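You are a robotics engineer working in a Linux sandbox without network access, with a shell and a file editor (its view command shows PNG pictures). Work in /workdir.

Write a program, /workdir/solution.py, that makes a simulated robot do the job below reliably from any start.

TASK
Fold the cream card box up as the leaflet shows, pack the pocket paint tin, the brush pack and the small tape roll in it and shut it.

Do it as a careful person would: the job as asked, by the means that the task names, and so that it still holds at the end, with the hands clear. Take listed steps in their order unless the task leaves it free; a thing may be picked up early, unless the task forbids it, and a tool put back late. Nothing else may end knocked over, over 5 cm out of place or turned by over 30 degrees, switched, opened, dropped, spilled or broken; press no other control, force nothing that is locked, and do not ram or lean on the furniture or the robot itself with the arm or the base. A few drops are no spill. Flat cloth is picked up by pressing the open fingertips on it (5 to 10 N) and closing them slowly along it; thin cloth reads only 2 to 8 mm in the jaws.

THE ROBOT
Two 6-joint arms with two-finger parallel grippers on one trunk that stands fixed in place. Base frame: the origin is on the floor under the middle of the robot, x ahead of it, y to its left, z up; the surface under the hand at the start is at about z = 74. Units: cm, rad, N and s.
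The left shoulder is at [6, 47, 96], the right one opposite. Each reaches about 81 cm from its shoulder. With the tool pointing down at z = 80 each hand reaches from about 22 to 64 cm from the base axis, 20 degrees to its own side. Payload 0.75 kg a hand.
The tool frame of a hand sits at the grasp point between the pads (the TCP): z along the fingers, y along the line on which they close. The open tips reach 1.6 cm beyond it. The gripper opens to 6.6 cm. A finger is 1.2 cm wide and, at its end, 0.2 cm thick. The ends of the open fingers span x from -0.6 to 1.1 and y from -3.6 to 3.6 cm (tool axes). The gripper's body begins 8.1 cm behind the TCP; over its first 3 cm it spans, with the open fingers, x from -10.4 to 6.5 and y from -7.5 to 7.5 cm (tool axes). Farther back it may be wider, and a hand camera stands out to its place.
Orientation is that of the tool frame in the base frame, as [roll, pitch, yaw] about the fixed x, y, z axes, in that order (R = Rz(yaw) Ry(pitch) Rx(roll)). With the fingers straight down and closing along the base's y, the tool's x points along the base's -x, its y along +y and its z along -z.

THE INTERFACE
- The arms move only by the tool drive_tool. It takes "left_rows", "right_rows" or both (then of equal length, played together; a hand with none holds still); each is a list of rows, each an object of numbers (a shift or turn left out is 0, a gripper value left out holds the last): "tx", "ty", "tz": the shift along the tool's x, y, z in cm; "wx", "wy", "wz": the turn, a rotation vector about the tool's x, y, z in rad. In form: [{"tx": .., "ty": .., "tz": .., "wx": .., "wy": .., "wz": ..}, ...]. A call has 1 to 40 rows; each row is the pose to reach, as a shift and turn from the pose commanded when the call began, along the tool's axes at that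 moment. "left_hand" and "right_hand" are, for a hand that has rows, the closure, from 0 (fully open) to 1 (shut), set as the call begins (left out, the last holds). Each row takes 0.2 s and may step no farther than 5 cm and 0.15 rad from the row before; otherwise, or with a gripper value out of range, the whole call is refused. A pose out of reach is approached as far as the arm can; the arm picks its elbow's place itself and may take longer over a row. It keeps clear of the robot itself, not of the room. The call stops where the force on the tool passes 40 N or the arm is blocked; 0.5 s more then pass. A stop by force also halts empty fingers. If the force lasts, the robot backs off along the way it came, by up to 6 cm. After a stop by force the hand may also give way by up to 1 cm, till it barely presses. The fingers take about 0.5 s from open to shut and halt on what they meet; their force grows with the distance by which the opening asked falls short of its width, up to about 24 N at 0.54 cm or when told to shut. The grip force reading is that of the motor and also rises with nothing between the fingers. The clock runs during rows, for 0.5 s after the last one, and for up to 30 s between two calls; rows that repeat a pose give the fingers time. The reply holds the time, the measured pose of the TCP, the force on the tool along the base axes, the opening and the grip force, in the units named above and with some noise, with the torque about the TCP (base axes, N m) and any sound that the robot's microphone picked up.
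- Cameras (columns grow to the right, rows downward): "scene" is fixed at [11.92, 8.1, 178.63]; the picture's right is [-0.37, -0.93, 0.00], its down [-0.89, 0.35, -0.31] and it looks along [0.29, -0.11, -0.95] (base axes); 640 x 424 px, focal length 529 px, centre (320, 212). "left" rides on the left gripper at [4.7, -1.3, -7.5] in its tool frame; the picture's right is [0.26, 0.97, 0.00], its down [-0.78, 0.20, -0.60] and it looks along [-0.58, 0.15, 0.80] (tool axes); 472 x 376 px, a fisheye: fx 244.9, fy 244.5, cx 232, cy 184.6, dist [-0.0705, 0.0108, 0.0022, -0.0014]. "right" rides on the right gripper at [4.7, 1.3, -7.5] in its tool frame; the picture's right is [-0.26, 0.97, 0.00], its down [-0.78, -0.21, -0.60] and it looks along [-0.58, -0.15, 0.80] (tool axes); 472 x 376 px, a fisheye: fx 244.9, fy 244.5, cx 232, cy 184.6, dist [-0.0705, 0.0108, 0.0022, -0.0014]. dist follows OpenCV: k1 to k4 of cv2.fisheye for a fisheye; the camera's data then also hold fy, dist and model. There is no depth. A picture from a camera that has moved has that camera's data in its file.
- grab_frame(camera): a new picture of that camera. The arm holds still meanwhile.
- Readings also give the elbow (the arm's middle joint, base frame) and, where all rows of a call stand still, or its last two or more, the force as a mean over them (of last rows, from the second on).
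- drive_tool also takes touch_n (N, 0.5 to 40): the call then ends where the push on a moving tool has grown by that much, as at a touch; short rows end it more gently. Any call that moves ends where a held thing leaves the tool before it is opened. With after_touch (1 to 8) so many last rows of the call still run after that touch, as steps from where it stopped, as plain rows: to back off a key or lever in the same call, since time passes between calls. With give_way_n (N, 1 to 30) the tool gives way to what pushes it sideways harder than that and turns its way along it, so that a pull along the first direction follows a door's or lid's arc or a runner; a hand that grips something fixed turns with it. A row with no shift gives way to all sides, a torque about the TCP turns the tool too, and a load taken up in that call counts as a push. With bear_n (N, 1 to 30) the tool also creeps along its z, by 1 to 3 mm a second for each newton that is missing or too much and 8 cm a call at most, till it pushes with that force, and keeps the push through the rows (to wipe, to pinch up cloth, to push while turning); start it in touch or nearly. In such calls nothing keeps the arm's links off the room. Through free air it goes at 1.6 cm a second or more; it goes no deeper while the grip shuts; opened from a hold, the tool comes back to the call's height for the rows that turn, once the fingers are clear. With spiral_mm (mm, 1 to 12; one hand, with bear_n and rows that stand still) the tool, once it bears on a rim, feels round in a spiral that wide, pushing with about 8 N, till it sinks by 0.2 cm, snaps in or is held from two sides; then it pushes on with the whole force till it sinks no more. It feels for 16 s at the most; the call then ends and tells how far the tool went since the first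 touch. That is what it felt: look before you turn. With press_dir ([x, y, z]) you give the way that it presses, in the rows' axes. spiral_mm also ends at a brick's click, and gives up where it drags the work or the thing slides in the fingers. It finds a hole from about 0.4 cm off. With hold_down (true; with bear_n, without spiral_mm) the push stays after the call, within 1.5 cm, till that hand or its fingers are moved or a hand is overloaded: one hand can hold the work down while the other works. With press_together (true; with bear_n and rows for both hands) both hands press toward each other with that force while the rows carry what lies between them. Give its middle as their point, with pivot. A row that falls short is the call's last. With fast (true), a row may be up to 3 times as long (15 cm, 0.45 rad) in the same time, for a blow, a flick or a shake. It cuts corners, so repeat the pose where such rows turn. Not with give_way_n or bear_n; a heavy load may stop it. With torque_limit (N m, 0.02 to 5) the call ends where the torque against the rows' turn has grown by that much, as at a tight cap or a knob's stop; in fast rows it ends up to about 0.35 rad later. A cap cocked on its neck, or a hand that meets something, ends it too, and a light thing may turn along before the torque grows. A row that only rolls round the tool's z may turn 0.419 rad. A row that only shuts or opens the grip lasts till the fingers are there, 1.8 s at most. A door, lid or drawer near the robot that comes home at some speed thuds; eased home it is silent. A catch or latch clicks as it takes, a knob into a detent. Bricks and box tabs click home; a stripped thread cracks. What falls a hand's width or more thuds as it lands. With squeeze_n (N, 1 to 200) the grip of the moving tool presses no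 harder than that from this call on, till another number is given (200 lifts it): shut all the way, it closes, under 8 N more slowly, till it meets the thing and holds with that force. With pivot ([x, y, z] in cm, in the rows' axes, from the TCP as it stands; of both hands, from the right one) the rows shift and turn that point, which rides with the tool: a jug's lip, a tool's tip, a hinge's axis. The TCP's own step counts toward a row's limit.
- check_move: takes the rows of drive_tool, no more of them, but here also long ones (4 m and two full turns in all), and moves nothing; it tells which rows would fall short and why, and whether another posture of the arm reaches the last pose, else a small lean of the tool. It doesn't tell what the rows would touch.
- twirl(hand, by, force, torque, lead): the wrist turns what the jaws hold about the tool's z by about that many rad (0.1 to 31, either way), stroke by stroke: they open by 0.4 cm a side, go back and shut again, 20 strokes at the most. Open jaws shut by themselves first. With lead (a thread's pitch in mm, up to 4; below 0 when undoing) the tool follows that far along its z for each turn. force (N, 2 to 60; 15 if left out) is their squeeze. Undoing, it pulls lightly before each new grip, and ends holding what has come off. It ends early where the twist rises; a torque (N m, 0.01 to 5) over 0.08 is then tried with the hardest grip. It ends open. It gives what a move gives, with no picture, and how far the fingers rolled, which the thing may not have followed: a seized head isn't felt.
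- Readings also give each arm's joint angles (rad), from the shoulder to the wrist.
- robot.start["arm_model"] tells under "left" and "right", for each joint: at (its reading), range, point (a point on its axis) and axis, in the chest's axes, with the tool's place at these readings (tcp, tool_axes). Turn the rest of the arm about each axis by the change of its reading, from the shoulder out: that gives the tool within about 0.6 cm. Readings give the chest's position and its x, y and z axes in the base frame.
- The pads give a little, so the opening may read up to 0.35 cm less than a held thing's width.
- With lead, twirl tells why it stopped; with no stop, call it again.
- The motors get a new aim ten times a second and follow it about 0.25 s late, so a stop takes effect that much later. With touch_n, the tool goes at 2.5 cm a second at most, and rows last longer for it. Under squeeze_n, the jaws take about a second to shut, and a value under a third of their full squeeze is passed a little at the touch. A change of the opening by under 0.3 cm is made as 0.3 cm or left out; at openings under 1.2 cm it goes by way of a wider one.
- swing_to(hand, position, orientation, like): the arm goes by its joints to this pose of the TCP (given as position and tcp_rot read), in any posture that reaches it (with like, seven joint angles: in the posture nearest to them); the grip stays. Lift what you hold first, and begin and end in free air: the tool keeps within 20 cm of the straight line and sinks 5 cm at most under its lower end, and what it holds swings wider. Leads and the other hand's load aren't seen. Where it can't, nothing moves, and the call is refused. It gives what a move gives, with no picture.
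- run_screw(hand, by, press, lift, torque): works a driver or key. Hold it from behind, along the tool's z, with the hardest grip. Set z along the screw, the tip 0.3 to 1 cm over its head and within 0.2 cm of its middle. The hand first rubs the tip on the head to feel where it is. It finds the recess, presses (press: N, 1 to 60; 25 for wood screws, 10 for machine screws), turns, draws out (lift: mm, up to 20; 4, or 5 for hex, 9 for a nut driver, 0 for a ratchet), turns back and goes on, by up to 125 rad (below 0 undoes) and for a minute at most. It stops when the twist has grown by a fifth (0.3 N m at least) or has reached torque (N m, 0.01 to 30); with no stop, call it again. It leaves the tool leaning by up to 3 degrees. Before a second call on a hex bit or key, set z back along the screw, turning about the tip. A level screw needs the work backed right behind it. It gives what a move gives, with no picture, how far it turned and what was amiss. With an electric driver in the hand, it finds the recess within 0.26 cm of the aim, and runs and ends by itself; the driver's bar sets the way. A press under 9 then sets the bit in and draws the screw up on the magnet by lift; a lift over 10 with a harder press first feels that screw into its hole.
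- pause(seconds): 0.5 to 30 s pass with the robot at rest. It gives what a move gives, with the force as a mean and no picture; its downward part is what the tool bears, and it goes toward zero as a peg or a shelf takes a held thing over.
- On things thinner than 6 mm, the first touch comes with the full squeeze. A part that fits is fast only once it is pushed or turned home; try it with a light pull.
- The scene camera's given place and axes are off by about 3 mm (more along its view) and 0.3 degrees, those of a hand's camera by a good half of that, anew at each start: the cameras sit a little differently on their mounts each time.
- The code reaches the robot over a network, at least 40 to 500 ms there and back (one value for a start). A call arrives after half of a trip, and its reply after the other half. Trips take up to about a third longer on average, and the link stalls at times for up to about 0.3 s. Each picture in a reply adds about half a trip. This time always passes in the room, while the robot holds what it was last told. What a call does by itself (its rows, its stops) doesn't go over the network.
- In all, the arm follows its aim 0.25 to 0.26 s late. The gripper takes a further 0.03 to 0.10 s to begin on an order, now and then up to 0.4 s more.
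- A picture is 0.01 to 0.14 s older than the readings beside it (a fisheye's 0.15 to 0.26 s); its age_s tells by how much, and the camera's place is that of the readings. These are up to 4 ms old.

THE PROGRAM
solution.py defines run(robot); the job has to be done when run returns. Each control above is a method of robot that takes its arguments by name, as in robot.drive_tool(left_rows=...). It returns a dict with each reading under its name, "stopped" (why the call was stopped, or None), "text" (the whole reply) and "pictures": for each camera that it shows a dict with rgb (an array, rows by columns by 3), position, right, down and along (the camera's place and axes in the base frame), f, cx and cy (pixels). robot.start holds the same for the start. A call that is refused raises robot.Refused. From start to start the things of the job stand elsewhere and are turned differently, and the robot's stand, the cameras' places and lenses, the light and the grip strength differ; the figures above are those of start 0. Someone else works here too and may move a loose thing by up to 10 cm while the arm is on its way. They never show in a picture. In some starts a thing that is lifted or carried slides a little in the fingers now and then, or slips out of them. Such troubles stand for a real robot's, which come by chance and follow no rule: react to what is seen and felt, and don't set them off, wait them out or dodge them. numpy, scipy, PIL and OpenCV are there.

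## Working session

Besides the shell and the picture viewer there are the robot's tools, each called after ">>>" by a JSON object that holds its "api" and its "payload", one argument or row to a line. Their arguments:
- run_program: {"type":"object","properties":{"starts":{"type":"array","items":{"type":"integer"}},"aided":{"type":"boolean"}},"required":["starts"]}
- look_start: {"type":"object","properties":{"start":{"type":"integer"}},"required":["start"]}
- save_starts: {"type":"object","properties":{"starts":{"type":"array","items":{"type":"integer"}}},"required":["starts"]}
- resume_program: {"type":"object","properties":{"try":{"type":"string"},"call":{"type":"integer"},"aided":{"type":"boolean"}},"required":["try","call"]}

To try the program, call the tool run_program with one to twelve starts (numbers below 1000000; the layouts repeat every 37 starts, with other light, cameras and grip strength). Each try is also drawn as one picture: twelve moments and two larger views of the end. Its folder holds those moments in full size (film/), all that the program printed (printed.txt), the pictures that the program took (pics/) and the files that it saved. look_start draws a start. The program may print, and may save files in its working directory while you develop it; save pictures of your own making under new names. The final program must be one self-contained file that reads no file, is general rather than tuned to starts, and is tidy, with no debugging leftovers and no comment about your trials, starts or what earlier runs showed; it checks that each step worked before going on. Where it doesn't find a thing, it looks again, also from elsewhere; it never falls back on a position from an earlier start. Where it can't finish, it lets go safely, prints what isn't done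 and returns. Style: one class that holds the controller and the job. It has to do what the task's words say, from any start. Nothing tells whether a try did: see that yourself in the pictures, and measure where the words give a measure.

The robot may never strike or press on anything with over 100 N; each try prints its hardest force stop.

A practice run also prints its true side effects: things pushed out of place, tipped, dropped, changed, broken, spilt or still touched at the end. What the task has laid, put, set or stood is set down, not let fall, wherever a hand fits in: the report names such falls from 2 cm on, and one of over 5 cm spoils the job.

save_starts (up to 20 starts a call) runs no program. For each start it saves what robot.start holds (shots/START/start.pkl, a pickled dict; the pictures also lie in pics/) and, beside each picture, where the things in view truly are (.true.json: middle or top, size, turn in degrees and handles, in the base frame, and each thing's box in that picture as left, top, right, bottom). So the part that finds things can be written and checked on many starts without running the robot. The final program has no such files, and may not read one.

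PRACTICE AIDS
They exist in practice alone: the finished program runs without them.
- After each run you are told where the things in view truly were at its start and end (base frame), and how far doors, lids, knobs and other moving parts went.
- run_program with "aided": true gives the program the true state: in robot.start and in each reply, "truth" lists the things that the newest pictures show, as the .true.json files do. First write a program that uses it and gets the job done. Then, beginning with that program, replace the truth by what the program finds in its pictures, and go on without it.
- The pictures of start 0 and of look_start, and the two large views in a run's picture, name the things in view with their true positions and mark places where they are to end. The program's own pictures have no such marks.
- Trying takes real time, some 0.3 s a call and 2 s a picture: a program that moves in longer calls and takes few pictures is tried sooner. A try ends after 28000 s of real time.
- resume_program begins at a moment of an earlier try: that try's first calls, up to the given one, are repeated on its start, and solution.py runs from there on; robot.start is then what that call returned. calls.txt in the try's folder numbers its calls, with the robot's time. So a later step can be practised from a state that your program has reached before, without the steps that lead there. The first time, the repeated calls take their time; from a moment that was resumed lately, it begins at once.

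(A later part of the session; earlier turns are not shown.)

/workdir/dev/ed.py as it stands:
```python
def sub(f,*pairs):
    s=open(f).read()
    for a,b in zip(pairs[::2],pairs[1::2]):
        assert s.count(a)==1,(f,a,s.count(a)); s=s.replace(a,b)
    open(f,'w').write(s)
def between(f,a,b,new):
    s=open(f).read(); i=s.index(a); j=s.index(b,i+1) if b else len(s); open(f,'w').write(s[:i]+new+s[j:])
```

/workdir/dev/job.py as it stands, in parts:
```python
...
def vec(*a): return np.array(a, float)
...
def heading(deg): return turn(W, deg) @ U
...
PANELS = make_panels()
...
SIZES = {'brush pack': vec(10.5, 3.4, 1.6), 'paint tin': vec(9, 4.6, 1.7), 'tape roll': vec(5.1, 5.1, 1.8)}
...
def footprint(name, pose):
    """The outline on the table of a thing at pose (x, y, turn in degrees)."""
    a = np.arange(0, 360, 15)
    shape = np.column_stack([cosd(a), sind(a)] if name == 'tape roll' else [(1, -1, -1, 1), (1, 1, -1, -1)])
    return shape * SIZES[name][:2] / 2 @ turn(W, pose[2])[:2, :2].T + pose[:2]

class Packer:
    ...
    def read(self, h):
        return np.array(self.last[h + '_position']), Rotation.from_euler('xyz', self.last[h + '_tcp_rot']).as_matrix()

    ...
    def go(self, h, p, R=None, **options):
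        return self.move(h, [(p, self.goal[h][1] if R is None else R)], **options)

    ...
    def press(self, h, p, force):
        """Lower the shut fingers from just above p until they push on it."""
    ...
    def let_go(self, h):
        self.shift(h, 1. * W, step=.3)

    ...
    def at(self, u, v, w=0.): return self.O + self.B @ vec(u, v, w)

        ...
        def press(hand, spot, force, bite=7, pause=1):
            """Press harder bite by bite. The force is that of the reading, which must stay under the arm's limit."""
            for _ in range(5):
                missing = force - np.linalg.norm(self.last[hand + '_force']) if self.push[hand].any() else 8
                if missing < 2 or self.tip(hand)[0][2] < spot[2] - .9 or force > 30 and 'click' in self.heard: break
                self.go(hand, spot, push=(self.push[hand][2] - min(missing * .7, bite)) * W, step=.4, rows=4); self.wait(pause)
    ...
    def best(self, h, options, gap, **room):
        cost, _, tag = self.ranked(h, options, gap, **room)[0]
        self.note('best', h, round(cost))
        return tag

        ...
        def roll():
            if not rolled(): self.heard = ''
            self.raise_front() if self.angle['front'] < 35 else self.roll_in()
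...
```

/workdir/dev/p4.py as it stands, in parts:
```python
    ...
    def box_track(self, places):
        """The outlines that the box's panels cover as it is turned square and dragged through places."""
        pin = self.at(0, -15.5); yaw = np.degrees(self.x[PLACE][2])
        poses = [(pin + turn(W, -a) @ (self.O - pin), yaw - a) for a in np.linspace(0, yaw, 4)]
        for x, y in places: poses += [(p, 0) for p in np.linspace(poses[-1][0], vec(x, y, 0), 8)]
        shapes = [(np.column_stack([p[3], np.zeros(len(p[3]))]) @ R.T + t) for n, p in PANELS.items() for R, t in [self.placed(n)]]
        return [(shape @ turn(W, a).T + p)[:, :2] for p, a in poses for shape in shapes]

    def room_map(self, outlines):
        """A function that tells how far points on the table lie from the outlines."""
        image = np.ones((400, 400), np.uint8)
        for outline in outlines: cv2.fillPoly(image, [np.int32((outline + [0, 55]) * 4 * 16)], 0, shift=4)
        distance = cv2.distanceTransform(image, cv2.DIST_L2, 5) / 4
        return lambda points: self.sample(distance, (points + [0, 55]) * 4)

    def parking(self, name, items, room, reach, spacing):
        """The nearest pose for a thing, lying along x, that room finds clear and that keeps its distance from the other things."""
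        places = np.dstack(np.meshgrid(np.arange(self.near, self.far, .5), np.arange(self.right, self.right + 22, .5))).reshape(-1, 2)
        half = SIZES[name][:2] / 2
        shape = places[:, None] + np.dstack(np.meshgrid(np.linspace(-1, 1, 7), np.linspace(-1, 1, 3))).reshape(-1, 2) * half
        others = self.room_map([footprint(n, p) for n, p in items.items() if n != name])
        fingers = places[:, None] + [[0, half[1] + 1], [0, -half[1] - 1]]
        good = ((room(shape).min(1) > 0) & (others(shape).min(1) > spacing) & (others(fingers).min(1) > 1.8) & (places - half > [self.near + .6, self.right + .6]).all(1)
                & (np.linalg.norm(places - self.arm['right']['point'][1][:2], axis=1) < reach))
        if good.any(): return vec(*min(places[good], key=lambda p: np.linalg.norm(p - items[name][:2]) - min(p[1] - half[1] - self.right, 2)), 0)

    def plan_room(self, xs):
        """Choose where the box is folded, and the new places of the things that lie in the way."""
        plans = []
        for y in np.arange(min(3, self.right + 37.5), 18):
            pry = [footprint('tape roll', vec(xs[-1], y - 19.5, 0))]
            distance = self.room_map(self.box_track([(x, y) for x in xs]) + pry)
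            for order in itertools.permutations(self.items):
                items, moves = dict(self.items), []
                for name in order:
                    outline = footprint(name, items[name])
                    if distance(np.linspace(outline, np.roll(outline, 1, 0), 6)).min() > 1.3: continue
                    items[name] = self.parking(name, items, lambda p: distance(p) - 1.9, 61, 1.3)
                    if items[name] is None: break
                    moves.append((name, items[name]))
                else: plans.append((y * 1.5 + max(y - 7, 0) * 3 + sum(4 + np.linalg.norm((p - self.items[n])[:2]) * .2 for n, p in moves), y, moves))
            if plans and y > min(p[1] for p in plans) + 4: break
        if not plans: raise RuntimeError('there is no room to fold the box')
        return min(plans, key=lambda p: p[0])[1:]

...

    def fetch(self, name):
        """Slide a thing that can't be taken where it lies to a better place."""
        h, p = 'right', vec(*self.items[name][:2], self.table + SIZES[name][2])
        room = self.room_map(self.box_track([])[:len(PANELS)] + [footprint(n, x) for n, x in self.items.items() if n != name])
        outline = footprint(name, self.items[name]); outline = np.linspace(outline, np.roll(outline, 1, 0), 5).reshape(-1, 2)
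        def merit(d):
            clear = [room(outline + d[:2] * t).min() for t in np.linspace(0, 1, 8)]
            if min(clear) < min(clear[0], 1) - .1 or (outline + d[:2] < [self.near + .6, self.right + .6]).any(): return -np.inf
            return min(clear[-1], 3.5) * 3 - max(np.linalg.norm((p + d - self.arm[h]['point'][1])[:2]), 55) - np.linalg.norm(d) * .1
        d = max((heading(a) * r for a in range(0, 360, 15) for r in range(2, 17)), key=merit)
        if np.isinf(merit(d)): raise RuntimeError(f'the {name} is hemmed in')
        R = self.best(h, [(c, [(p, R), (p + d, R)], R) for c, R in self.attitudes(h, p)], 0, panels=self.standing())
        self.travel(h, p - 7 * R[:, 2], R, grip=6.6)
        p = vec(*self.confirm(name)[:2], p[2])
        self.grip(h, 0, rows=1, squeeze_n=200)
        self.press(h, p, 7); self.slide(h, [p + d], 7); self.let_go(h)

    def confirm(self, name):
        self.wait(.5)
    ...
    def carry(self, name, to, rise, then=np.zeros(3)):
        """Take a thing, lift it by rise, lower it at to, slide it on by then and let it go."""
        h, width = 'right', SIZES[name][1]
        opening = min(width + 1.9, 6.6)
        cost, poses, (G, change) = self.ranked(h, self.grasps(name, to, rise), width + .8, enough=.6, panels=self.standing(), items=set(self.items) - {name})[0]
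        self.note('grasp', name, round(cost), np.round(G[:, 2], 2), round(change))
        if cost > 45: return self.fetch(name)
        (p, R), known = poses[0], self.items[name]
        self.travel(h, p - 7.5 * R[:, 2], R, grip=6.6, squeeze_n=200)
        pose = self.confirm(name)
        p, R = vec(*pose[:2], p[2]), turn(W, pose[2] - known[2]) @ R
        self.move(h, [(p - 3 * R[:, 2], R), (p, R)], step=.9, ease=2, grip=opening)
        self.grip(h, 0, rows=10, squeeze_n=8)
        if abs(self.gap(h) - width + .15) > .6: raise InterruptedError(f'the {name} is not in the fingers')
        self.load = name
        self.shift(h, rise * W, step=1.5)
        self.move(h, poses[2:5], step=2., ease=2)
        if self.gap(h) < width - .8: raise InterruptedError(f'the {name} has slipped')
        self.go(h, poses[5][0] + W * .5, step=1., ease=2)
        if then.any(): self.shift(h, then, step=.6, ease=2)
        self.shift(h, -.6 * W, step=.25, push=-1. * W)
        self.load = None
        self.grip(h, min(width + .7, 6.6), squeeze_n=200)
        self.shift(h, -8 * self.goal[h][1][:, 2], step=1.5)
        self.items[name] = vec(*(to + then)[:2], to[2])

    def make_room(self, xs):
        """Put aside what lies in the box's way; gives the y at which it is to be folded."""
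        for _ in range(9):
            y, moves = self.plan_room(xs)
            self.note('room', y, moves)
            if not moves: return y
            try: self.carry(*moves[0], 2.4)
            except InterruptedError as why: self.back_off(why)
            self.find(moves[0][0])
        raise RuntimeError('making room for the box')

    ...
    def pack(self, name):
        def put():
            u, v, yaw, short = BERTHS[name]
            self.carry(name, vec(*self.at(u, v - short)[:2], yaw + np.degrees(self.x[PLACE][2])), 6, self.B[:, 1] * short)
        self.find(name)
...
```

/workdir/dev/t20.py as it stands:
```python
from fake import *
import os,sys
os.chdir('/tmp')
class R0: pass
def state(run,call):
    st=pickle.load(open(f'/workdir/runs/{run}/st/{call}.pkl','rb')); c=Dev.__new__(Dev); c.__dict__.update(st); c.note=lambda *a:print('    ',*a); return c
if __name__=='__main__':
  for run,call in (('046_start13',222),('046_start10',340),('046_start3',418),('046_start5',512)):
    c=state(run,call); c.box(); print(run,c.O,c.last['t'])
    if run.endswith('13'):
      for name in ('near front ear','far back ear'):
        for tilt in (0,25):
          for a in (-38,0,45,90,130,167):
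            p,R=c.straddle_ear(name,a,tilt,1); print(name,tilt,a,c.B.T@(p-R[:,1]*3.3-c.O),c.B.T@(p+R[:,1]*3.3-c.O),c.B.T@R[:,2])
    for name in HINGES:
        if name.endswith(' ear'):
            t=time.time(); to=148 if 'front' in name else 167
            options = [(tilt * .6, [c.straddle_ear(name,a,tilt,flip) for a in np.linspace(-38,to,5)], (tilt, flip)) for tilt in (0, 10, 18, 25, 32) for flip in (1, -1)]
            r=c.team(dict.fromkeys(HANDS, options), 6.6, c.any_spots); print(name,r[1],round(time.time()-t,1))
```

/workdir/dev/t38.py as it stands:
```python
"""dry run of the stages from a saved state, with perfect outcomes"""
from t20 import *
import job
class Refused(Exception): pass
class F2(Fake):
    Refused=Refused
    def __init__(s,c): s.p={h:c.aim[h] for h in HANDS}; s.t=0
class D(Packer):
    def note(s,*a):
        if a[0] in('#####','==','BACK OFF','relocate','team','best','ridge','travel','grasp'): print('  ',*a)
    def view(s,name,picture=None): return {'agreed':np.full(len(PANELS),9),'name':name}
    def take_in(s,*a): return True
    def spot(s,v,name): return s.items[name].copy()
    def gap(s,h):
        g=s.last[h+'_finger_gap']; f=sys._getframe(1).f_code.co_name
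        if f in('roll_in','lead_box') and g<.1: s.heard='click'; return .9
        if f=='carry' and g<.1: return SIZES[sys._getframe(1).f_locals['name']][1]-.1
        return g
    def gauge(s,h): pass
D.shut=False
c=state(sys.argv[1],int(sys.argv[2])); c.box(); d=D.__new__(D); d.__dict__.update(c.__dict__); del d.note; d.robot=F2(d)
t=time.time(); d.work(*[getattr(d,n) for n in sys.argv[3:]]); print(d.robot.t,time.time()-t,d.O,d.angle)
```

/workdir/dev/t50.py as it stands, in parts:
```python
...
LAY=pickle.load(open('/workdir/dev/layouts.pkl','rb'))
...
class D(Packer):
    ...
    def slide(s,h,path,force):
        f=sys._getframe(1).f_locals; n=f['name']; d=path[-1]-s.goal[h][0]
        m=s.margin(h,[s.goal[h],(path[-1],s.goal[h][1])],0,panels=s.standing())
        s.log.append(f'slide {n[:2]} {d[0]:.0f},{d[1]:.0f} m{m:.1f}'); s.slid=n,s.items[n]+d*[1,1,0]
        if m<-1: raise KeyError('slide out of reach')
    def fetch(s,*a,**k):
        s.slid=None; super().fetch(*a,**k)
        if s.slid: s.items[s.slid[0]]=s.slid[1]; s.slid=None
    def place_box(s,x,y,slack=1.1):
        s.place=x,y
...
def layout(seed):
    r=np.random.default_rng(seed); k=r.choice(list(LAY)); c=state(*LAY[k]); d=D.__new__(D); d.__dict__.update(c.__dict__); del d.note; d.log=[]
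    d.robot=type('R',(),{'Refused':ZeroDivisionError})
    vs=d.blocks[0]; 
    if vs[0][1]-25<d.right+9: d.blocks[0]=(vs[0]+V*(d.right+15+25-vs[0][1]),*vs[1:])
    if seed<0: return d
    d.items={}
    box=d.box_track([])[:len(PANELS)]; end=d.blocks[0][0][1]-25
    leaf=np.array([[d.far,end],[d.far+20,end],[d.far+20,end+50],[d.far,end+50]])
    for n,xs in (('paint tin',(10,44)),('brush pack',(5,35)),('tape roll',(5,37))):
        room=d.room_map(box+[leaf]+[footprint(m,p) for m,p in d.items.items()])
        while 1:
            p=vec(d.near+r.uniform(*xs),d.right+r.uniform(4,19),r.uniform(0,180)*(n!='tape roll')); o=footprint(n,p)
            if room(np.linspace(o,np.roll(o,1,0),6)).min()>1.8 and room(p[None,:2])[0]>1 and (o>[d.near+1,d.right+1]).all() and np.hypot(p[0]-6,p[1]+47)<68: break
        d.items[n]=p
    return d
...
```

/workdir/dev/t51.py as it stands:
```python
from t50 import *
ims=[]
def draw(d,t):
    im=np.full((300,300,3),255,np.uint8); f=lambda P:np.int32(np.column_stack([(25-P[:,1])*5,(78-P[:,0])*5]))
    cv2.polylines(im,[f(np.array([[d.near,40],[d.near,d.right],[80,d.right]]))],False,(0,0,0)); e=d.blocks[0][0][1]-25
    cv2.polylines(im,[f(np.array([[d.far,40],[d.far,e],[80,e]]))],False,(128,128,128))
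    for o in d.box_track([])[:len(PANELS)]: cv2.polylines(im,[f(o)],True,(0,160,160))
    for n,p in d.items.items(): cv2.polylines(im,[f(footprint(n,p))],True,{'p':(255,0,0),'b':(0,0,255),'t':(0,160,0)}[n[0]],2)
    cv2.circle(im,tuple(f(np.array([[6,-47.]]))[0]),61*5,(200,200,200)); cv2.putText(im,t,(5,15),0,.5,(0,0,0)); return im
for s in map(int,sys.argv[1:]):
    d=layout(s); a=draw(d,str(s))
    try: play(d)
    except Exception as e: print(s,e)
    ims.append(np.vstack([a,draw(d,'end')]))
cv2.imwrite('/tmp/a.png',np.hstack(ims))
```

View /tmp/a.png

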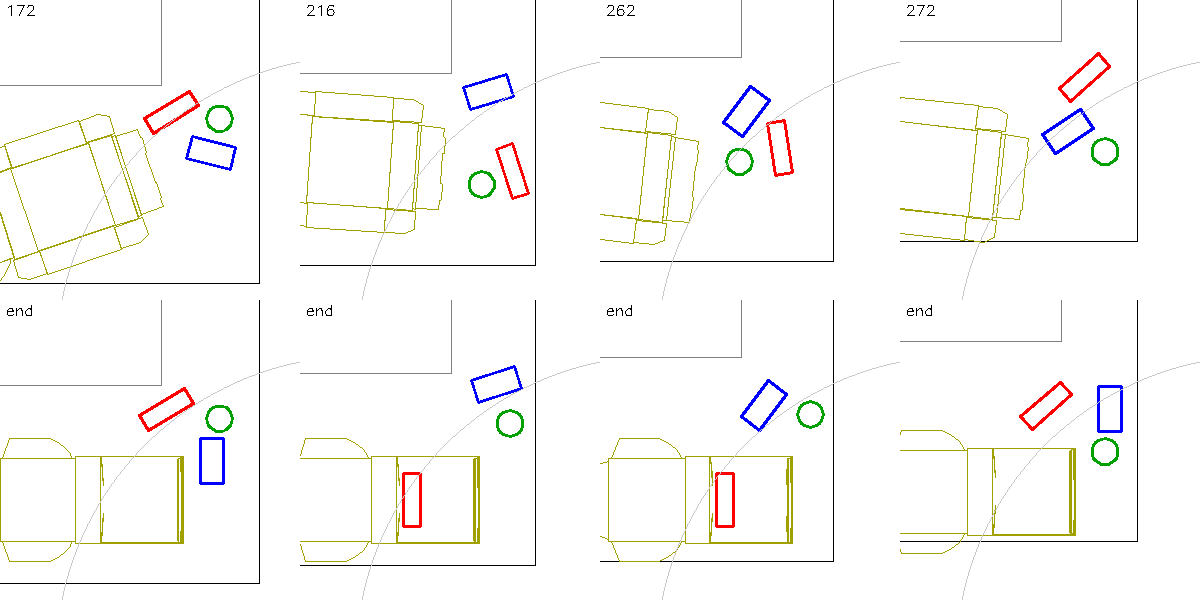

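```bash
cd /workdir/dev; python3 - <<'E'
from ed import sub, between
between('p4.py','    def fetch(self, name):','        R = self.best(h, [(c, [(p, R), (p + d, R)], R)','''    def way_out(self, name, things):
        """The merit and the shift of the best slide among the box and things: it ends within easy reach and with room for the fingers."""
        room = self.room_map(self.box_track([])[:len(PANELS)] + [footprint(n, self.items[n]) for n in things])
        outline = footprint(name, self.items[name]); outline = np.linspace(outline, np.roll(outline, 1, 0), 5).reshape(-1, 2)
        def merit(d):
            clear = [room(outline + d[:2] * t).min() for t in np.linspace(0, 1, 8)]
            if min(clear) < min(clear[0], 1) - .1 or (outline + d[:2] < [self.near + .6, self.right + .6]).any(): return -np.inf
            return min(clear[-1], 3.5) * 3 - max(self.stretch(self.items[name] + d), 55) - np.linalg.norm(d) * .1
        d = max((heading(a) * r for a in range(0, 360, 15) for r in range(2, 17)), key=merit)
        return merit(d), d

    def clear_lane(self, name):
        """Put aside the things that hem one in."""
        others = [n for n in SIZES if n != name and n not in self.packed]
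        ideal, d = self.way_out(name, ())
        box = self.room_map(self.box_track([])[:len(PANELS)])
        lane = self.room_map([footprint(name, self.items[name] + d * t) for t in np.linspace(0, 1, 8)])
        for n in sorted(others, key=lambda n: self.stretch(self.items[n])) * 2:
            if self.way_out(name, others)[0] > ideal - 4: return
            outline = footprint(n, self.items[n])
            if lane(np.linspace(outline, np.roll(outline, 1, 0), 6)).min() > 2.5: continue
            to = self.parking(n, self.items, lambda p: np.minimum(box(p) - 2 - 1.4 * self.firm, lane(p) - 2.8), 59, 1.3)
            if to is not None and not self.carry(n, to, 2.4): self.fetch(n)

    def fetch(self, name):
        """Slide a thing that can't be taken where it lies to a better place."""
        h, p = 'right', vec(*self.items[name][:2], self.table + SIZES[name][2])
        merit, d = self.way_out(name, set(SIZES) - {name})
        if np.isinf(merit): raise RuntimeError(f'the {name} is hemmed in')
''')
sub('p4.py',"self.press(h, p, 7); self.slide(h, [p + d], 7); self.let_go(h)\n","self.press(h, p, 7); self.slide(h, [p + d], 7); self.let_go(h)\n        self.items[name] += d\n",
'''lower it at to, slide it on by then and let it go."""''','''lower it at to, slide it on by then and let it go. False if it can't be taken where it lies."""''',
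"if cost > 45: return self.fetch(name)","if cost > 45: return False",
"""        self.items[name] = vec(*(to + then)[:2], to[2])
""","""        self.items[name] = vec(*(to + then)[:2], to[2])
        return True

    def bring(self, name, *how):
        if not self.carry(name, *how): self.clear_lane(name); self.fetch(name)
""",
"try: self.carry(*moves[0], 2.4)","try: self.bring(*moves[0], 2.4)",
"            self.carry(name, vec(*self.at(u, v - short)","            self.bring(name, vec(*self.at(u, v - short)",
"""    def parking(self""","""    def stretch(self, places): return np.linalg.norm(places[..., :2] - self.arm['right']['point'][1][:2], axis=-1)

    def parking(self""",
"""(places - half > [self.near + .6, self.right + .6]).all(1)
                & (np.linalg.norm(places - self.arm['right']['point'][1][:2], axis=1) < reach))""","""(self.stretch(places) < reach)
                & (places - half > [self.near + .6, self.right + .6]).all(1))""",
"""                else: plans.append((y * 1.5 + max(y - 7, 0) * 3 + sum(4 + np.linalg.norm((p - self.items[n])[:2]) * .2 for n, p in moves), y, moves))""",
"""                else:
                    work = [4 + np.linalg.norm((p - self.items[n])[:2]) * .2 + (len(moves) - i) * .4 * max(self.stretch(self.items[n]) - 60, 0) for i, (n, p) in enumerate(moves)]
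                    plans.append((y * 1.5 + max(y - 7, 0) * 3 + sum(work), y, moves))""")
s=open('t50.py').read()
s=s.replace("""    def fetch(s,*a,**k):
        s.slid=None; super().fetch(*a,**k)
        if s.slid: s.items[s.slid[0]]=s.slid[1]; s.slid=None
""","").replace("; s.slid=n,s.items[n]+d*[1,1,0]","").replace("k=r.choice(list(LAY));","k=r.choice(list(LAY)) if seed>=0 else -seed-1;").replace("default_rng(seed)","default_rng(abs(seed))")
open('t50.py','w').write(s)
E
./mk; sed -n '/def fetch/,/def confirm/p' p4.py; export OMP_NUM_THREADS=1 OPENBLAS_NUM_THREADS=1; python3 t50.py 172 216 262 272 332 $(seq -20 -1)
```

```text
    def fetch(self, name):
        """Slide a thing that can't be taken where it lies to a better place."""
        h, p = 'right', vec(*self.items[name][:2], self.table + SIZES[name][2])
        merit, d = self.way_out(name, set(SIZES) - {name})
        if np.isinf(merit): raise RuntimeError(f'the {name} is hemmed in')
        R = self.best(h, [(c, [(p, R), (p + d, R)], R) for c, R in self.attitudes(h, p)], 0, panels=self.standing())
        self.travel(h, p - 7 * R[:, 2], R, grip=6.6)
        p = vec(*self.confirm(name)[:2], p[2])
        self.grip(h, 0, rows=1, squeeze_n=200)
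        self.press(h, p, 7); self.slide(h, [p + d], 7); self.let_go(h)
        self.items[name] += d

    def confirm(self, name):
172 ok tbl 21,-27 pa3 br58 pa0 ta0 slide br -5,-5 m1.4 pa0 br6 | y3 | br5 pa5 ta0 3s
216 ok tbl 25,-22 ta0 | y6 | br0 pa74 ta0 slide pa -6,-4 m1.8 pa3 ta0 2s
262 ok tbl 26,-22 br0 pa216 br0 ta5 slide pa -8,-4 m1.4 pa1 ta5 | y8 | br0 pa5 ta5 7s
272 ok tbl 30,-22 pa10 | y8 | br333 ta0 pa0 slide br -8,-4 m0.8 br6 pa5 ta0 2s
332 ok tbl 25,-22 br0 ta0 | y3 | br0 pa250 slide pa -6,6 m1.8 pa71 slide pa -1,2 m2.1 pa124 slide pa 0,-2 m2.1 pa42 ta0 3s
-20 ok tbl 30,-32 | y7 | br5 pa4 ta0 0s
-19 ok tbl 25,-32 | y3 | br6 pa20 ta0 0s
-18 ok tbl 21,-27 br1 ta0 | y3 | br0 pa4 ta0 1s
-17 ok tbl 21,-32 | y7 | br2 pa3 ta0 1s
-16 ok tbl 26,-22 pa2 br237 slide br -16,0 m1.4 br6 | y7 | br5 pa5 ta0 4s
-15 ok tbl 21,-27 br2 pa1 | y3 | br0 pa5 ta0 1s
-14 ok tbl 20,-37 | y1 | br1 pa9 ta0 0s
-13 ok tbl 20,-38 pa1 | y-0 | br2 pa5 ta0 1s
-12 ok tbl 21,-27 br1 pa15 | y4 | br0 pa9 ta0 2s
-11 ok tbl 30,-22 pa107 br2 slide pa -10,-6 m1.2 pa1 br0 | y6 | br0 pa5 ta5 4s
-10 ok tbl 25,-22 ta0 br2 | y6 | br0 pa8 ta0 3s
-9 ok tbl 21,-27 pa1 | y6 | br2 pa5 ta0 2s
-8 ok tbl 21,-17 br0 ta0 pa7 | y9 | br14 pa9 ta5 5s
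-7 ok tbl 25,-27 ta0 | y6 | br1 pa9 ta0 1s
-6 ok tbl 25,-22 br0 pa10 | y7 | br0 pa9 ta0 3s
-5 ok tbl 21,-27 | y7 | br1 pa207 slide pa -10,-3 m1.4 pa4 ta0 1s
-4 ok tbl 21,-22 br0 ta0 | y5 | br0 pa24 ta0 3s
-3 ok tbl 21,-27 br1 | y6 | br0 pa4 ta0 2s
-2 ok tbl 21,-27 pa1 ta5 | y3 | br1 pa5 ta5 2s
-1 ok tbl 20,-27 br1 | y4 | br0 pa8 ta0 1s
25 of 25
```

```bash
cd /workdir/dev; cat p5.py
```

```text
    # ---- folding
    def hinge(self, name, along):
        """A point on a flat-lying panel's hinge, and the panel's outward direction, in the base frame."""
        _, (u, v), out, _ = PANELS[name]
        return self.at(*(vec(u, along, .15) if out[0] else vec(along, v, .15))), self.B @ out

    @staticmethod
    def pad(p, R, out, gap, finger=1):
        """The pose that puts the end of the outer (1) or inner (-1) finger at p."""
        return p - R[:, 1] * np.sign(R[:, 1] @ out) * finger * gap / 2, R

    def pad_now(self, h, out, finger=1):
        p, R = self.tip(h)
        return p + R[:, 1] * np.sign(R[:, 1] @ out) * finger * self.gap(h) / 2

    @staticmethod
    def arc(pivot, out, radius, deg, off=0.):
        return pivot + (radius * cosd(deg) + off * sind(deg)) * out + (radius * sind(deg) - off * cosd(deg)) * W

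    def bear(self, h, name, along, width, R, gap, force):
        """Set a fingertip on the table and press it against a flat panel's edge; gives the point that the tip then has to swing about."""
        pivot, out = self.hinge(name, along)
        edge = pivot + out * width; edge[2] = self.table
        self.go(h, *self.pad(edge + out * .8 + W * 1.5, R, out, gap), step=1.5, ease=2, grip=gap)
        self.go(h, *self.pad(edge + out * .7 + W * (.5 * abs(R[2, 0]) + .1), R, out, gap), step=.4, push=-5 * W)
        edge[2] = self.pad_now(h, out)[2]
        self.go(h, *self.pad(edge + out * .1, R, out, gap), step=.3, push=-4 * W - 5 * out)
        self.shift(h, 0, push=-force * out - 3 * W, rows=5)
        self.goal[h] = self.tip(h)[0], R
        return self.pad_now(h, out) - out * width, out

    def pry(self, h, name, along, width, R, force):
        """Drag a flat panel's edge up along its arc with the fingertip."""
        pivot, out = self.bear(h, name, along, width, R, 6.6, force)
        for marks, push in (((4, 10, 16, 21), force), ((27, 33), force - 3), ((40, 48), force - 7)):
            self.move(h, [self.pad(self.arc(pivot, out, width, a), R, out, 6.6) for a in marks], step=.3, push=-push * out)
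            self.wait(2.5)
            if (self.goal[h][0] - self.tip(h)[0]) @ out > 1.8: break
        self.goal[h], self.push[h] = (self.tip(h)[0], R), np.zeros(3)
        self.move(h, [self.pad(pivot + out * a + W * z, R, out, 6.6) for a, z in ((width, 3), (width + 1, 3))], step=.8)

    def pry_options(self, name, width, alongs, sweep, hands=HANDS, aside=4.):
        """The ways to pry a panel up at one place on its edge and then, nearer the hand's own side, lead the pad through sweep."""
        work = {h: [] for h in hands}
        for h, along, sideways, flip in itertools.product(hands, alongs, (0, 10, 20, 30, 38, -10, -20, -30), (1, -1)):
            pivot, out = self.hinge(name, along)
            side = np.cross(W, out); side *= np.sign(side @ self.toward(h, pivot))
            R = lean(out, 7) @ lean(side, sideways) @ upright(out * flip)
            then = np.clip(along + aside * np.sign(side @ (self.hinge(name, along + 1)[0] - pivot)), min(alongs), max(alongs))
            poses = [(*self.pad(pivot + out * a + W * z, R, out, 6.6), 6.6) for a, z in ((width + .8, 0), (width * .6, width * .7), (-.5, 3))]
            poses += [(*self.pad(self.hinge(name, then)[0] + out * a + W * z, R, out, 3.3), 3.3) for a, z in [(width + .8, .4)] + sweep]
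            work[h].append((abs(sideways - 10) * .7 + abs(along - np.mean(alongs)) * .5, poses, (along, then, R, sideways)))
        return work

    def scoop(self, h, name, along, width, R):
        """Get behind a panel that has been pried up, and carry its edge along on the pad."""
        (pivot, out), (M, t) = self.hinge(name, along), self.placed(name)
        edge = self.at(*(M @ self.B.T @ (pivot + out * width - self.O) + t)) - pivot
        reach, low = min(edge @ out + 1.5, width + 1), max(edge[2] - 2.2, .2)
        self.move(h, [self.pad(pivot + out * reach + W * z, R, out, 3.3) for z in (6.5, low + .8)], step=1.5, grip=3.3)
        self.shift(h, -.8 * W, step=.4, push=-2 * W)
        self.shift(h, out * (edge @ out - .1 - reach), step=.3, ease=2, push=-4 * out - W)
        marks = [(a, z) for a, z in ((20, 1.2), (35, 1.4), (50, 1.5), (65, 1.5)) if width * cosd(a) < edge @ out or a == 65]
        self.move(h, [self.pad(self.arc(pivot, out, width, a) - out * .2 - W * z, R, out, 3.3) for a, z in marks], step=.5, push=-4 * out)

    def start_fold(self, name, width, alongs, sweep, holds, **options):
        """Hold the card, and get the other hand's finger behind a panel; gives both hands, the hinge and the finger's attitude."""
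        h, (along, then, R, *info), other, hold = self.team(self.pry_options(name, width, alongs, sweep, **options), 6.6, lambda tag: holds(tag[0]))
        self.note(name, along, then, info)
        self.park(h); self.hold(other, *hold)
        self.shift(other, 0, push=-20 * W + 6 * self.hinge(name, along)[1])
        for tries, force in enumerate((14, 14, 17, 17, 0)):
            pivot, out = self.hinge(name, along)
            self.travel(h, *self.pad(pivot + out * (width + 2) + 7 * W, R, out, 6.6), grip=6.6, height=7, squeeze_n=200)
            self.look(h, *[name][:tries])
            if self.angle[name] + sum(self.angle[n] for n in ('rim', 'front') if name == 'inner') > (10 if tries else 18): break
            if not force: raise InterruptedError(f'the {name} panel stays flat')
            self.pry(h, name, along, width, R, force); self.bend(**{name: 15})
        self.scoop(h, name, then, width, R)
        return h, other, *self.hinge(name, then), R

    def fold(self, name, width, to, alongs, holds, force=3):
        """Raise a flat panel and bend it far enough over for it to stay standing."""
        r = width - 1.1
        h, other, pivot, out, R = self.start_fold(name, width, alongs, [(0, r), (r * cosd(to), r * sind(to))], holds)
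        corner, aim, bent = .55 * abs(R[2, 0]) * W, min(to, 144), 0
        def reach(r, a, off=0): return self.pad(self.arc(pivot, out, r, a, off) + corner * np.clip((a - 85) / 40, 0, 1), R, out, 3.3)
        def reached():
            d = self.pad_now(h, out) - corner - pivot
            return np.degrees(np.arctan2(d[2], d @ out)) % 360 + 4
        for shove in (3, 6, 9, 12):
            self.move(h, [reach(r, 95, .2)], step=.6, rows=3, push=-shove * out); self.wait(1)
            if reached() > 84: break
        def push(down): return -down * W * (to > 120) - (shove - 2) * sind(aim) * out
        self.move(h, [reach(r, a, .2) for a in np.linspace(95, aim, 5)[1:]], step=.8, push=push(3))
        for _ in range(10):
            self.wait(2)
            before, bent = bent, reached()
            self.note('bent', round(bent), shove)
            if bent > to - 2: break
            last, aim = aim, min(max(aim + 7 * (bent < before + 3), min(bent + 12, to + 4)), bent + 30)
            if aim < last: self.goal[h] = self.tip(h)[0], R
            self.move(h, [reach(r, aim, .2)], step=.4, rows=2, push=push(force))
        self.wait(2)
        self.move(h, [reach(r + .2, a, .4) for a in np.linspace(to - 20, to * .6 - 28, 4)], step=1.5)
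        self.bend(**{name: max(rest_angle(to), self.angle[name])}, **{n: -33 for n in HINGES if n.endswith(' ear') and PANELS[n][0] == name})
        self.park(h); self.let_go(other)

    def wall_point(self, u, front, rim, roll, r, off=0.):
        """A point on the inner wall's outer face, when it is rolled over by roll, of which the rim's crease takes its part."""
        M, t = self.placed('inner', dict(self.angle, front=front, rim=rim, inner=roll - rim))
        return self.at(*(M @ vec(u, -13.76 - r, -.1 - off) + t))

    def raise_front(self):
        """Break the inner wall's crease while the table still backs the rim, then stand the front wall up."""
        sweep = [(0, 1.5), (-4, 5.5), (-8.5, 6)]
        h, other, _, out, R = self.start_fold('inner', 4.64, (-2, 0, 2), sweep, self.base_spots, hands=('right',), aside=0)
        u = (self.B.T @ (self.goal[h][0] - self.O))[0]
        self.move(h, [self.pad(self.wall_point(u, 2, 11, roll, r), R, out, 3.3) for roll, r in ((76, 3.1), (92, 2.9), (105, 2.7))], step=.6, push=-2 * W - 2 * out)
        self.wait(2)
        pivot, _ = self.bear(h, 'front', u, 5.75, R, 5, 14)
        for marks, push in (((4, 10, 16, 21), 14), ((27, 33, 40), 9), ((50, 62, 72), 3)):
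            self.move(h, [self.pad(self.arc(pivot, out, 5.6, a) - W * np.interp(a, (30, 72), (0, 1.2)), R, out, 5) for a in marks], step=.3, push=-push * out)
            self.wait(1.5)
        self.go(h, *self.pad(self.at(u, -8.6, 4.2), R, out, 5), step=.4, push=-2.5 * out)
        self.wait(4)
        self.move(h, [self.pad(self.at(u, v, w), R, out, 5) for v, w in ((-10, 4.5), (-13, 5.5))], step=1.)
        self.bend(front=51, rim=4, inner=44)
        self.shift(h, 5 * W)
        self.park(h); self.let_go(other)

    @staticmethod
    def base_spots(_): return [(c, 0, v) for c, v in ((0, 3.5), (1, 1.5), (2, 5.5), (2, -.5))]

    def comb(self, h, u, R):
        """Roll the inner wall down with one open finger; the other, once it is below the rim, keeps the front wall upright."""
        out, angle = -self.B[:, 1], self.angle
        first = angle['rim'] + angle['inner']
        def stroke(front, roll, tilt, off=0.):
            roll = max(roll, first); r = np.interp(roll, (100, 140), (2.7, 3.4))
            p = self.wall_point(u, front, max(angle['rim'], np.interp(roll, (45, 110, 168), (10, 30, 50))), roll, r, off)
            clear = np.interp(p[2] - self.table - 4 * sind(tilt), (3.6, 4.4), (.15, .9))
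            gap = 5.2 if front < 90 else np.clip((self.at(u, -8.3 - clear) - p) @ out / cosd(tilt), 1.5, 5.2)
            return self.pad(p, lean(out, tilt) @ R, out, gap, -1), gap, (out * (12 * -sind(front + roll) + 4 * cosd(front + roll)) + W * (12 * cosd(front + roll) + 4 * sind(front + roll))) / r
        def behind(front, gap, off=.15): return self.pad(self.arc(self.at(u, -8.15, .15), out, 3.9, front, off), lean(out, 28) @ R, out, gap)
        if first < 85:
            self.move(h, [self.pad(self.at(u, -16, 11.5), lean(out, 14) @ R, out, 5.2, -1)], step=2.)
            self.move(h, [stroke(angle['front'], 0, 14, off)[0] for off in (2.5, 1)], grip=5.2, step=1.5)
            self.move(h, [stroke(*mark, 14)[0] for mark in ((angle['front'], 0), (angle['front'] + 15, first + 15), (80, first + 20), (87, first + 25))], step=.8)
        else:
            p, S = behind(angle['front'], 6.6, .8)
            self.move(h, [(p - 5 * S[:, 2], S), (p, S)], step=1.5, ease=2)
            self.move(h, [behind(a, 6.6) for a in np.linspace(angle['front'], 90, 4)], step=.6, push=-3 * out)
            for gap in (5.4, 4.3, 3.4): self.move(h, [behind(90, gap)], grip=gap, rows=4, push=-3 * out)
        for roll, tilt in ((97, 14), (110, 14), (122, 12), (134, 9), (145, 6), (156, 3), (168, 0)):
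            pose, gap, push = stroke(90, roll, tilt)
            if roll > (first + 25 if first < 85 else max(first, 115)): self.move(h, [pose], grip=gap, rows=5, step=.5, push=push)

    def roll_in(self, h='right', other='left'):
        """Comb the inner wall down and pinch the double wall, while the other hand holds the base."""
        along, out = self.B[:, 0], -self.B[:, 1]
        def pinch(u, R): return self.at(u, -7.75, 1.3), R
        def room(p, R): return np.vstack([self.balls(h, p + z * W, R, 2) for z in (.5, 3, 5.5)])
        combs = [(c * .5 + abs(u), [(self.at(u, -15, 7), lean(out, 14) @ R, 5.2), (self.at(u, -6.5, 5), lean(out, 14) @ R, 5.2), (*pinch(u, R), 1.5)], (u, R))
                 for u in (0, -1.5, 1.5, -3, 3) for c, R in self.squared(out, (0, 8, 16, 24))]
        presses = [(a * .1 + b * .5 + abs(abs(w) - 6), [(p, S), (p - 5 * S[:, 2], S)], (w, S))
                   for w in (-7, -5.5, 5.5, 7) for a in (10, 20, 30, 40) for b in (0, 10, 20, 30) for flip in (1, -1)
                   for p, S in [(self.at(w, -7.55, 5.3), lean(along * np.sign(w), a) @ lean(-out, b) @ upright(along * flip))]]
        work = [(cost + c * .6, poses, (*tag, *press)) for cost, poses, tag in self.ranked(h, combs, 5.2, keep=24)
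                for c, _, press in self.ranked(other, presses, 0, enough=1.5, avoid=room(*pinch(*tag)), panels=['near', 'far'])]
        _, (u, R, w, S), _, hold = self.team({h: work}, 5.2, self.base_spots, (0, 3, 6, 9))
        self.note('ridge', u, w, np.round(self.B.T @ S[:, 2], 2), np.round(self.B.T @ R[:, 2], 2))
        self.park(h); self.hold(other, *hold)
        self.travel(h, self.at(u, -10, 13.5), R, grip=6.6, squeeze_n=200)
        self.look(h)
        self.comb(h, u, R)
        self.go(h, *pinch(u, R), step=.4)
        self.grip(h, 0, rows=8, squeeze_n=200)
        self.note('pinch', self.gap(h))
        if not .5 < self.gap(h) < 2.2: raise InterruptedError('the double wall is not in the fingers')
        self.close_wall(h, other)
        self.let_go(other)
        self.lock_tabs(h, other, w, S)
        self.firm = 'click' in self.heard
        self.bend(**(dict(front=88, rim=88, inner=92) if self.firm else dict(rim=30, inner=80)))
        self.shift(h, 4 * W)

    def close_wall(self, h, other):
        """The tabs may catch on the base short of their slots; lifting the pinched wall a little frees them."""
        low = self.goal[h][0]
        self.shift(other, 0, push=-12 * W, rows=2)
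        self.go(h, self.tip(h)[0], push=0 * W, rows=3)
        for _ in range(8):
            self.wait(7)
            if self.gap(h) < 1: break
            self.shift(h, .1 * W, push=3.5 * W, rows=2)
        self.go(h, low, step=.4)
        if self.gap(h) > 1.3: raise InterruptedError('the double wall does not close')

    def lock_tabs(self, h, other, u, S):
        """One hand presses the ridge while the other draws the inner wall down till its tabs stand in their slots; then both press."""
        out = -self.B[:, 1]
        def press(hand, spot, force, bite=7, pause=1):
            """Press harder bite by bite. The force is that of the reading, which must stay under the arm's limit."""
            for _ in range(5):
                missing = force - np.linalg.norm(self.last[hand + '_force']) if self.push[hand].any() else 8
                if missing < 2 or self.tip(hand)[0][2] < spot[2] - .9 or force > 30 and 'click' in self.heard: break
                self.go(hand, spot, push=(self.push[hand][2] - min(missing * .7, bite)) * W, step=.4, rows=4); self.wait(pause)
        def over(hand, spot):
            self.go(hand, spot + 1.3 * W, step=.6)
            return spot + out * ((spot - self.tip(hand)[0]) @ out) * .7
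        self.bend(front=90, rim=58, inner=122)
        self.travel(other, self.at(u, -7.7, 5.2) - 7 * S[:, 2], S, grip=4); self.wait(.5)
        self.take_in(self.view(other), (), (.35, .35, .02))
        self.go(other, self.at(u, -7.7, 8.2), grip=0, rows=3)
        ridge = over(other, self.at(u, -7.7, 5.2))
        press(other, ridge, 29)
        if 'click' not in self.heard:
            self.shift(h, 0, push=-20 * W, rows=4); self.wait(5)
            press(other, ridge, 37.5, 2.5, 4); self.wait(3)
        here = self.tip(h)[0]
        self.go(h, here, push=0 * W, rows=4)
        beside = vec(*(here + out * ((self.at(u, -7.8) - here) @ out) / 2)[:2], ridge[2])
        self.go(h, vec(*beside[:2], here[2] + 1), grip=2.4, rows=6, squeeze_n=200)
        self.go(h, beside + 1.8 * W, step=.6); self.grip(h, 0, rows=3)
        beside = over(h, beside)
        press(h, beside, 30); self.wait(4)
        self.go(h, beside + 2 * W, step=.6); self.go(other, ridge + 3 * W - 2 * out, step=.6)

    def press_rim(self, h, force):
        """Lay the back of the shut fingers on the front wall's rim."""
        out = self.B[:, 1]
        def rest(): return self.at(0, -6.9, 4.75)
        S = self.best(h, [(c, [(rest(), lean(out, -40) @ R)], lean(out, -40) @ R) for c, R in self.squared(out)], 0)
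        self.hover(h, rest(), S)
        self.go(h, rest() + 2 * W); self.go(h, rest() + .5 * W, step=.6); self.go(h, rest(), step=.3, push=-force * W); self.wait(2)

    def wait(self, seconds): self.call('pause', seconds=seconds)

    def fold_side(self, name, to):
        s = PANELS[name][2][0]
        self.fold(name, 4.95, to, (-5.5, -3, 0, 3, 5.5), lambda v: [(c, -s * u, v) for c, u in ((0, 3), (1, 5), (0, 1), (1, -1))], 8)

    def right_side(self, name):
        """Push a side upright again; the crease's friction keeps it there."""
        s = PANELS[name][2][0]
        def touch(a, v, R):
            M, t = self.placed(name, dict(self.angle, **{name: a}))
            return self.at(*(M @ vec(s * 13.6, v, -.7) + t)) + 1.4 * R[:, 2], R
        first = min(self.angle[name], 78) - 18
        work = {h: [(c, [touch(a, v, R) for a in (first, 95)], (v, R)) for v in (-4, 0, 4) for c, R in self.attitudes(h, self.at(s * 9, v), (0, 12, 24, 32))] for h in HANDS}
        h, (v, R), other, hold = self.team(work, 0, self.any_spots)
        self.park(h); self.hold(other, *hold, force=15)
        self.travel(h, *touch(first, v, R), grip=0)
        self.move(h, [touch(95, v, R)], step=.4, push=-2 * s * self.B[:, 0])
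        self.wait(2)
        self.move(h, [touch(70, v, R)], step=.5)
        self.bend(**{name: 91})
        self.park(h); self.let_go(other)

    def any_spots(self, _):
        return [(0, u, v) for u in (-4, 0, 4) for v in (-4, 0, 4)] + [(14, 0, 10.5), (25, 0, 16)] + [(14, 0, -10.5), (25, 0, -16)] * bool(self.angle['front'] < 5)

    def straddle_ear(self, name, a, tilt, flip, clear=0.):
        """The pose in which one open finger touches the ear's outer face, turned by a, and the other the side's inner face."""
        side, (_, v), out, _ = PANELS[name]
        angles = dict(self.angle, **{side: 83, name: a})
        (M, t), (N, n) = self.placed(name, angles), self.placed(side, angles)
        inward, along = self.B @ N[:, 2] * vec(1, 1, 0), -self.B @ out
        p, roll = self.at(*(M @ vec(PANELS[side][2][0] * 11, v + out[1] * 3.8, -.8) + t)), 0
        p[2] = self.table + np.interp(a, (60, 120), (3, 1.3))
        def under_edge(X, R, t):
            local = ((X - self.O) @ self.B - t) @ R
            return local[np.abs(local[:, 0]) < max(13.6, np.abs(local[:, 0]).min() + .1)]
        for _ in range(7):
            y = along * cosd(roll) + inward * sind(roll)
            R = lean(np.cross(W, y) * -np.sign(np.cross(W, along)[0]), tilt) @ upright(unit(y) * flip)
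            pusher, prop = (under_edge(p + y * d + (RIDGES * [1, k * flip, 1]) @ R.T, *plane) for d, k, plane in ((0, -1, (M, t)), (6.6, 1, (N, n))))
            middle = under_edge(p[None], M, t)[0]
            move = self.B @ M @ vec(0, v + out[1] * 3.8 - middle[1], -clear - pusher[:, 2].max()) * vec(1, 1, 0)
            p = p + move
            roll = np.clip(roll + 9.5 * (.3 + clear + np.interp(a, (80, 130), (0, 1)) - prop[:, 2].min() - move @ inward), -70, 70)
        return p + y * 3.3, R

    def fold_ear(self, name, to):
        """The side would tip and wedge the ear against the card below it, so one finger props it while the other leads the ear round."""
        first = self.angle[name]
        def sweep(tag, angles): return [self.straddle_ear(name, a, *tag) for a in angles]
        options = [(tilt * .6, poses, (tilt, flip)) for tilt in (0, 10, 18, 25, 32) for flip in (1, -1)
                   for poses in [[self.straddle_ear(name, first, tilt, flip, .9)] + sweep((tilt, flip), np.linspace(first, to, 5))]]
        h, tag, other, hold = self.team(dict.fromkeys(HANDS, options), 6.6, self.any_spots)
        self.note(name, tag)
        self.park(h); self.hold(other, *hold, force=15)
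        p, R = self.straddle_ear(name, first, *tag, .9)
        self.travel(h, p - 7 * R[:, 2], R, grip=6.6, squeeze_n=200)
        self.look(h)
        self.go(h, *self.straddle_ear(name, first, *tag, .9), step=1., ease=1)
        self.move(h, sweep(tag, np.linspace(first, to, 16)), step=.8)
        self.wait(4)
        self.move(h, sweep(tag, np.linspace(to - 20, to * .62 - 30, 5)), step=1.5)
        self.bend(**{name: rest_angle(to)})
        self.park(h); self.let_go(other)

    def fold_wing(self, name, to):
        s = PANELS[name][2][0]
        self.fold(name, 4.13, to, (20, 22.3, 24.5), lambda v: [(abs(w - v) * 4 + c, -s * u, w) for w in (16, 18, 20, 22.3, 24.5) for c, u in ((0, 3), (0, 5), (1, 0))])

    def fold_flap(self, name, to):
        self.fold('flap', 4.18, to, (-4, 0, 4), lambda u: [(c + abs(w - u) * 2, w, v) for c, v in ((0, 23), (2, 21), (5, 19)) for w in (-4, -2, 0, 2, 4)])

    def lid_point(self, back, lid, r, inside=0.):
        M, t = self.placed('lid', dict(self.angle, back=back, lid=lid))
        return self.at(*(M @ vec(0, 13.06 + r, inside) + t))

    def best(self, h, options, gap, **room):
        cost, _, tag = self.ranked(h, options, gap, **room)[0]
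        self.note('best', h, round(cost))
        return tag

    def squared(self, out, sideways=(0, 10, 20, 30)):
        """(cost, R) of the ways the jaws may close along out."""
        side = np.cross(W, out)
        return [(abs(deg), lean(side, deg) @ upright(out * flip)) for flip in (1, -1) for deg in sorted({*sideways, *(-d for d in sideways)})]

    def flap_point(self, back, lid, flap, r, inside=0.):
        M, t = self.placed('flap', dict(self.angle, back=back, lid=lid, flap=flap))
        return self.at(*(M @ vec(0, 28.4 + r, inside) + t))

    def lift_lid(self, h, to=52):
        out, flap = self.B[:, 1], self.angle['flap']
        def held(back, R):
            lid, bend = min(back / 4, 9), flap + 6 - back * .35
            return self.flap_point(back, lid, bend, 2.2, .15), lean(out, 90 - back - lid - bend) @ R
        R = self.best(h, [(c, [held(0, R), held(to, R)], R) for c, R in self.squared(out, (0,))], 3)
        p, S = held(0, R)
        self.travel(h, p - 4 * S[:, 2], S, grip=3)
        self.go(h, p, step=1.5, ease=2)
        self.grip(h, 0, rows=8, squeeze_n=9)
        self.move(h, [held(a, R) for a in np.linspace(0, to, 7)[1:]], step=1.2, push=2 * W)
        self.wait(4)
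        self.move(h, [held(a, R) for a in (38, 24)], step=1.5)
        self.bend(back=rest_angle(to))
        self.grip(h, 4, squeeze_n=200)
        self.shift(h, -6 * self.goal[h][1][:, 2])

    def raise_lid(self, h, other):
        """Stand the back wall up and tip the lid forward; one finger ends on the lid, the other behind the wall."""
        out = self.B[:, 1]
        def behind(back, lid, r):
            slope = max(back + lid, 78)
            p = self.lid_point(back, lid, 15.3) - (out * cosd(slope) + W * sind(slope)) * (15.3 - r) + out * .2
            return p + W * max(0, self.table + .6 - p[2])
        self.park(h); self.press_rim(other, 14)
        if self.angle['back'] < 12: self.lift_lid(h)
        R = self.best(h, [(c, [(p, lean(out, 42) @ R) for p in (self.at(0, 30, 1.5), behind(88, 12, 12), self.at(0, 6, 6.5))], lean(out, 42) @ R) for c, R in self.squared(out, (0,))], 0)
        def lead(gap, *marks, **options):
            for m in marks: self.move(h, [self.pad(behind(*m), R, out, gap, -1)], grip=gap, **options)
        back, lid = self.angle['back'], self.angle['lid']
        if back < 35:
            self.travel(h, self.at(0, 33, 3), R, grip=0); self.go(h, self.at(0, 31, .8))
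            lead(0, (10, 0, 12), (24, 0, 11), (36, 7, 11), (50, 10, 11), (64, 12, 11.5), (78, 12, 12.3), (88, 12, 8), step=1.2)
            lead(1.5, (88, 12, 8), rows=2); lead(4, (88, 12, 8), rows=2); lead(6.6, (88, 12, 8), (90, 20, 6.5), (90, 35, 6), step=1.2)
        else:
            self.travel(h, *self.pad(behind(back, lid, 7) + 3 * out, R, out, 6.6, -1), grip=6.6)
            lead(6.6, (back, lid, 7), (70, lid, 6.5), (86, lid, 6), step=.8)
        lid = np.clip(lid + 8, 55, 66)
        lead(6.6, (90, lid, 5.1 / sind(lid)), step=.4, push=-2 * out - 2 * W)
        self.shift(h, 0, push=-1.5 * W, rows=2)
        self.bend(back=89, lid=lid)
        if self.tip(h)[0][2] > self.goal[h][0][2] + .7: raise InterruptedError('the lid does not come down')
        self.let_go(other); self.shift(other, -5 * out + W)

    def tuck(self, h):
        """Take the corner between lid and flap in the jaws, bend the flap under, lower it into the box and press the lid home."""
        out = self.B[:, 1]
        def straddle(lid, flap, r, R):
            a, b = self.lid_point(89, lid, 12.6), self.flap_point(89, lid, flap, r)
            d = a - b
            return (a + b) / 2, lean(out, -np.degrees(np.arctan2(d[2], d @ out))) @ R, np.linalg.norm(d)
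        R = self.best(h, [(c, [straddle(a, f, 3.3, R) for a, f in ((55, 50), (78, 108))], R) for c, R in self.squared(out, (0,))], 4)
        lid, flap = max(self.angle['lid'] + 3, 60), np.clip(self.angle['flap'], 60, 70) - 14
        marks = [(lid - 8, flap, 3.6), (lid, flap, 3.6), (lid + 2, flap + 14, 3.6), (max(lid + 3, 67), 80, 3.5), (max(lid + 4, 69), 96, 3.3), (max(lid + 5, 71), 110, 3.2)]
        ajar = [(70, 55, 3.6), (74, 62, 3.6), (75, 85, 3.2)]
        p, S, _ = straddle(*(ajar if lid > 73 else marks)[0], R)
        self.travel(h, p - 4 * S[:, 2], S, grip=6.6, height=16, squeeze_n=200)
        for marks in (ajar if lid > 73 else marks, ajar, ajar):
            for mark in marks + [(75, 110, 3.1), (79.5, 108, 2.8), (83, 104, 2.1)]:
                p, S, gap = straddle(*mark, R)
                self.go(h, p, S, grip=gap, rows=5, step=.5, push=3 * out if mark[1] > 75 else None)
            self.bend(back=89, lid=83, flap=92)
            for a, deg, gap in ((84, 25, gap), (85, 12, 4.5), (86, 5, 6.6), (88, 0, 6.6), (90, 0, 6.6), (92, 0, 6.6), (93.5, 0, 6.6), (95, 0, 6.6)):
                self.move(h, [self.pad(self.lid_point(89, a, 12.6), lean(out, -deg) @ R, out, gap)], grip=gap, rows=3, step=.4, push=-3 * W)
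                if self.last[h + '_force'][2] > 17: break
            self.wait(2)
            self.shut = self.pad_now(h, out)[2] < self.table + 5.7
            self.shift(h, 2.5 * W, step=.3)
            if self.shut: break
        self.bend(back=88, lid=93 if self.shut else 80, flap=88)
```

```bash
cd /workdir/dev; export OMP_NUM_THREADS=1 OPENBLAS_NUM_THREADS=1; python3 t51.py 332; python3 t38.py 073_start47 81 fold_walls fold_ears fold_front pack_all fold_lid shut_lid 2>&1 | tail -40 | cut -c1-150
```

```text
   ##### fold_front
   == raising the front wall
   team right 1 17 (0, 5.5) lean [-0.07  0.2   0.98]
   == righting the near side
   team right 2 10 (4, 4) lean [0. 0. 1.]
   == righting the far side
   team left 7 10 (-4, -4) lean [0. 0. 1.]
   == rolling the front wall in
   team right 6 22 (0, 5.5) lean [0.07 0.4  0.91]
   ridge 1.5 -5.5 [ 0.64  0.   -0.77] [ 0.  0. -1.]
   ##### pack_all
   == moving the box into reach
   best right 0
   == packing the brush pack
   grasp brush pack 0 [ 0.  0. -1.] 0
   == packing the paint tin
   grasp paint tin 2 [ 0.  0. -1.] -90
   == packing the tape roll
   grasp tape roll 5 [ 0.21  0.   -0.98] 0
   ##### fold_lid
   == moving the box into reach
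   best right 0
   == folding the near wing panel
   team right 8 20 (np.float64(5.0), 24.5) lean [0.08 0.4  0.91]
   == moving the box into reach
   best right 0
   == folding the far wing panel
   team left 7 28 (np.float64(-3.0), 20) lean [-0.2  -0.35  0.91]
   == folding the flap panel
   team left 0 37 (0, 19) lean [-0.02 -0.56  0.83]
   == moving the box into reach
   best right 0
   ##### shut_lid
   == shutting the lid
   best right 0
   best left 4
   best left 0
   best right 0
The box is folded, packed and shut.
1338.799999999998 133.59762477874756 [39.6 -7.  74. ] {'front': np.float64(88.0), 'rim': np.float64(88.0), 'inner': np.float64(92.0), 'back': np.float
```

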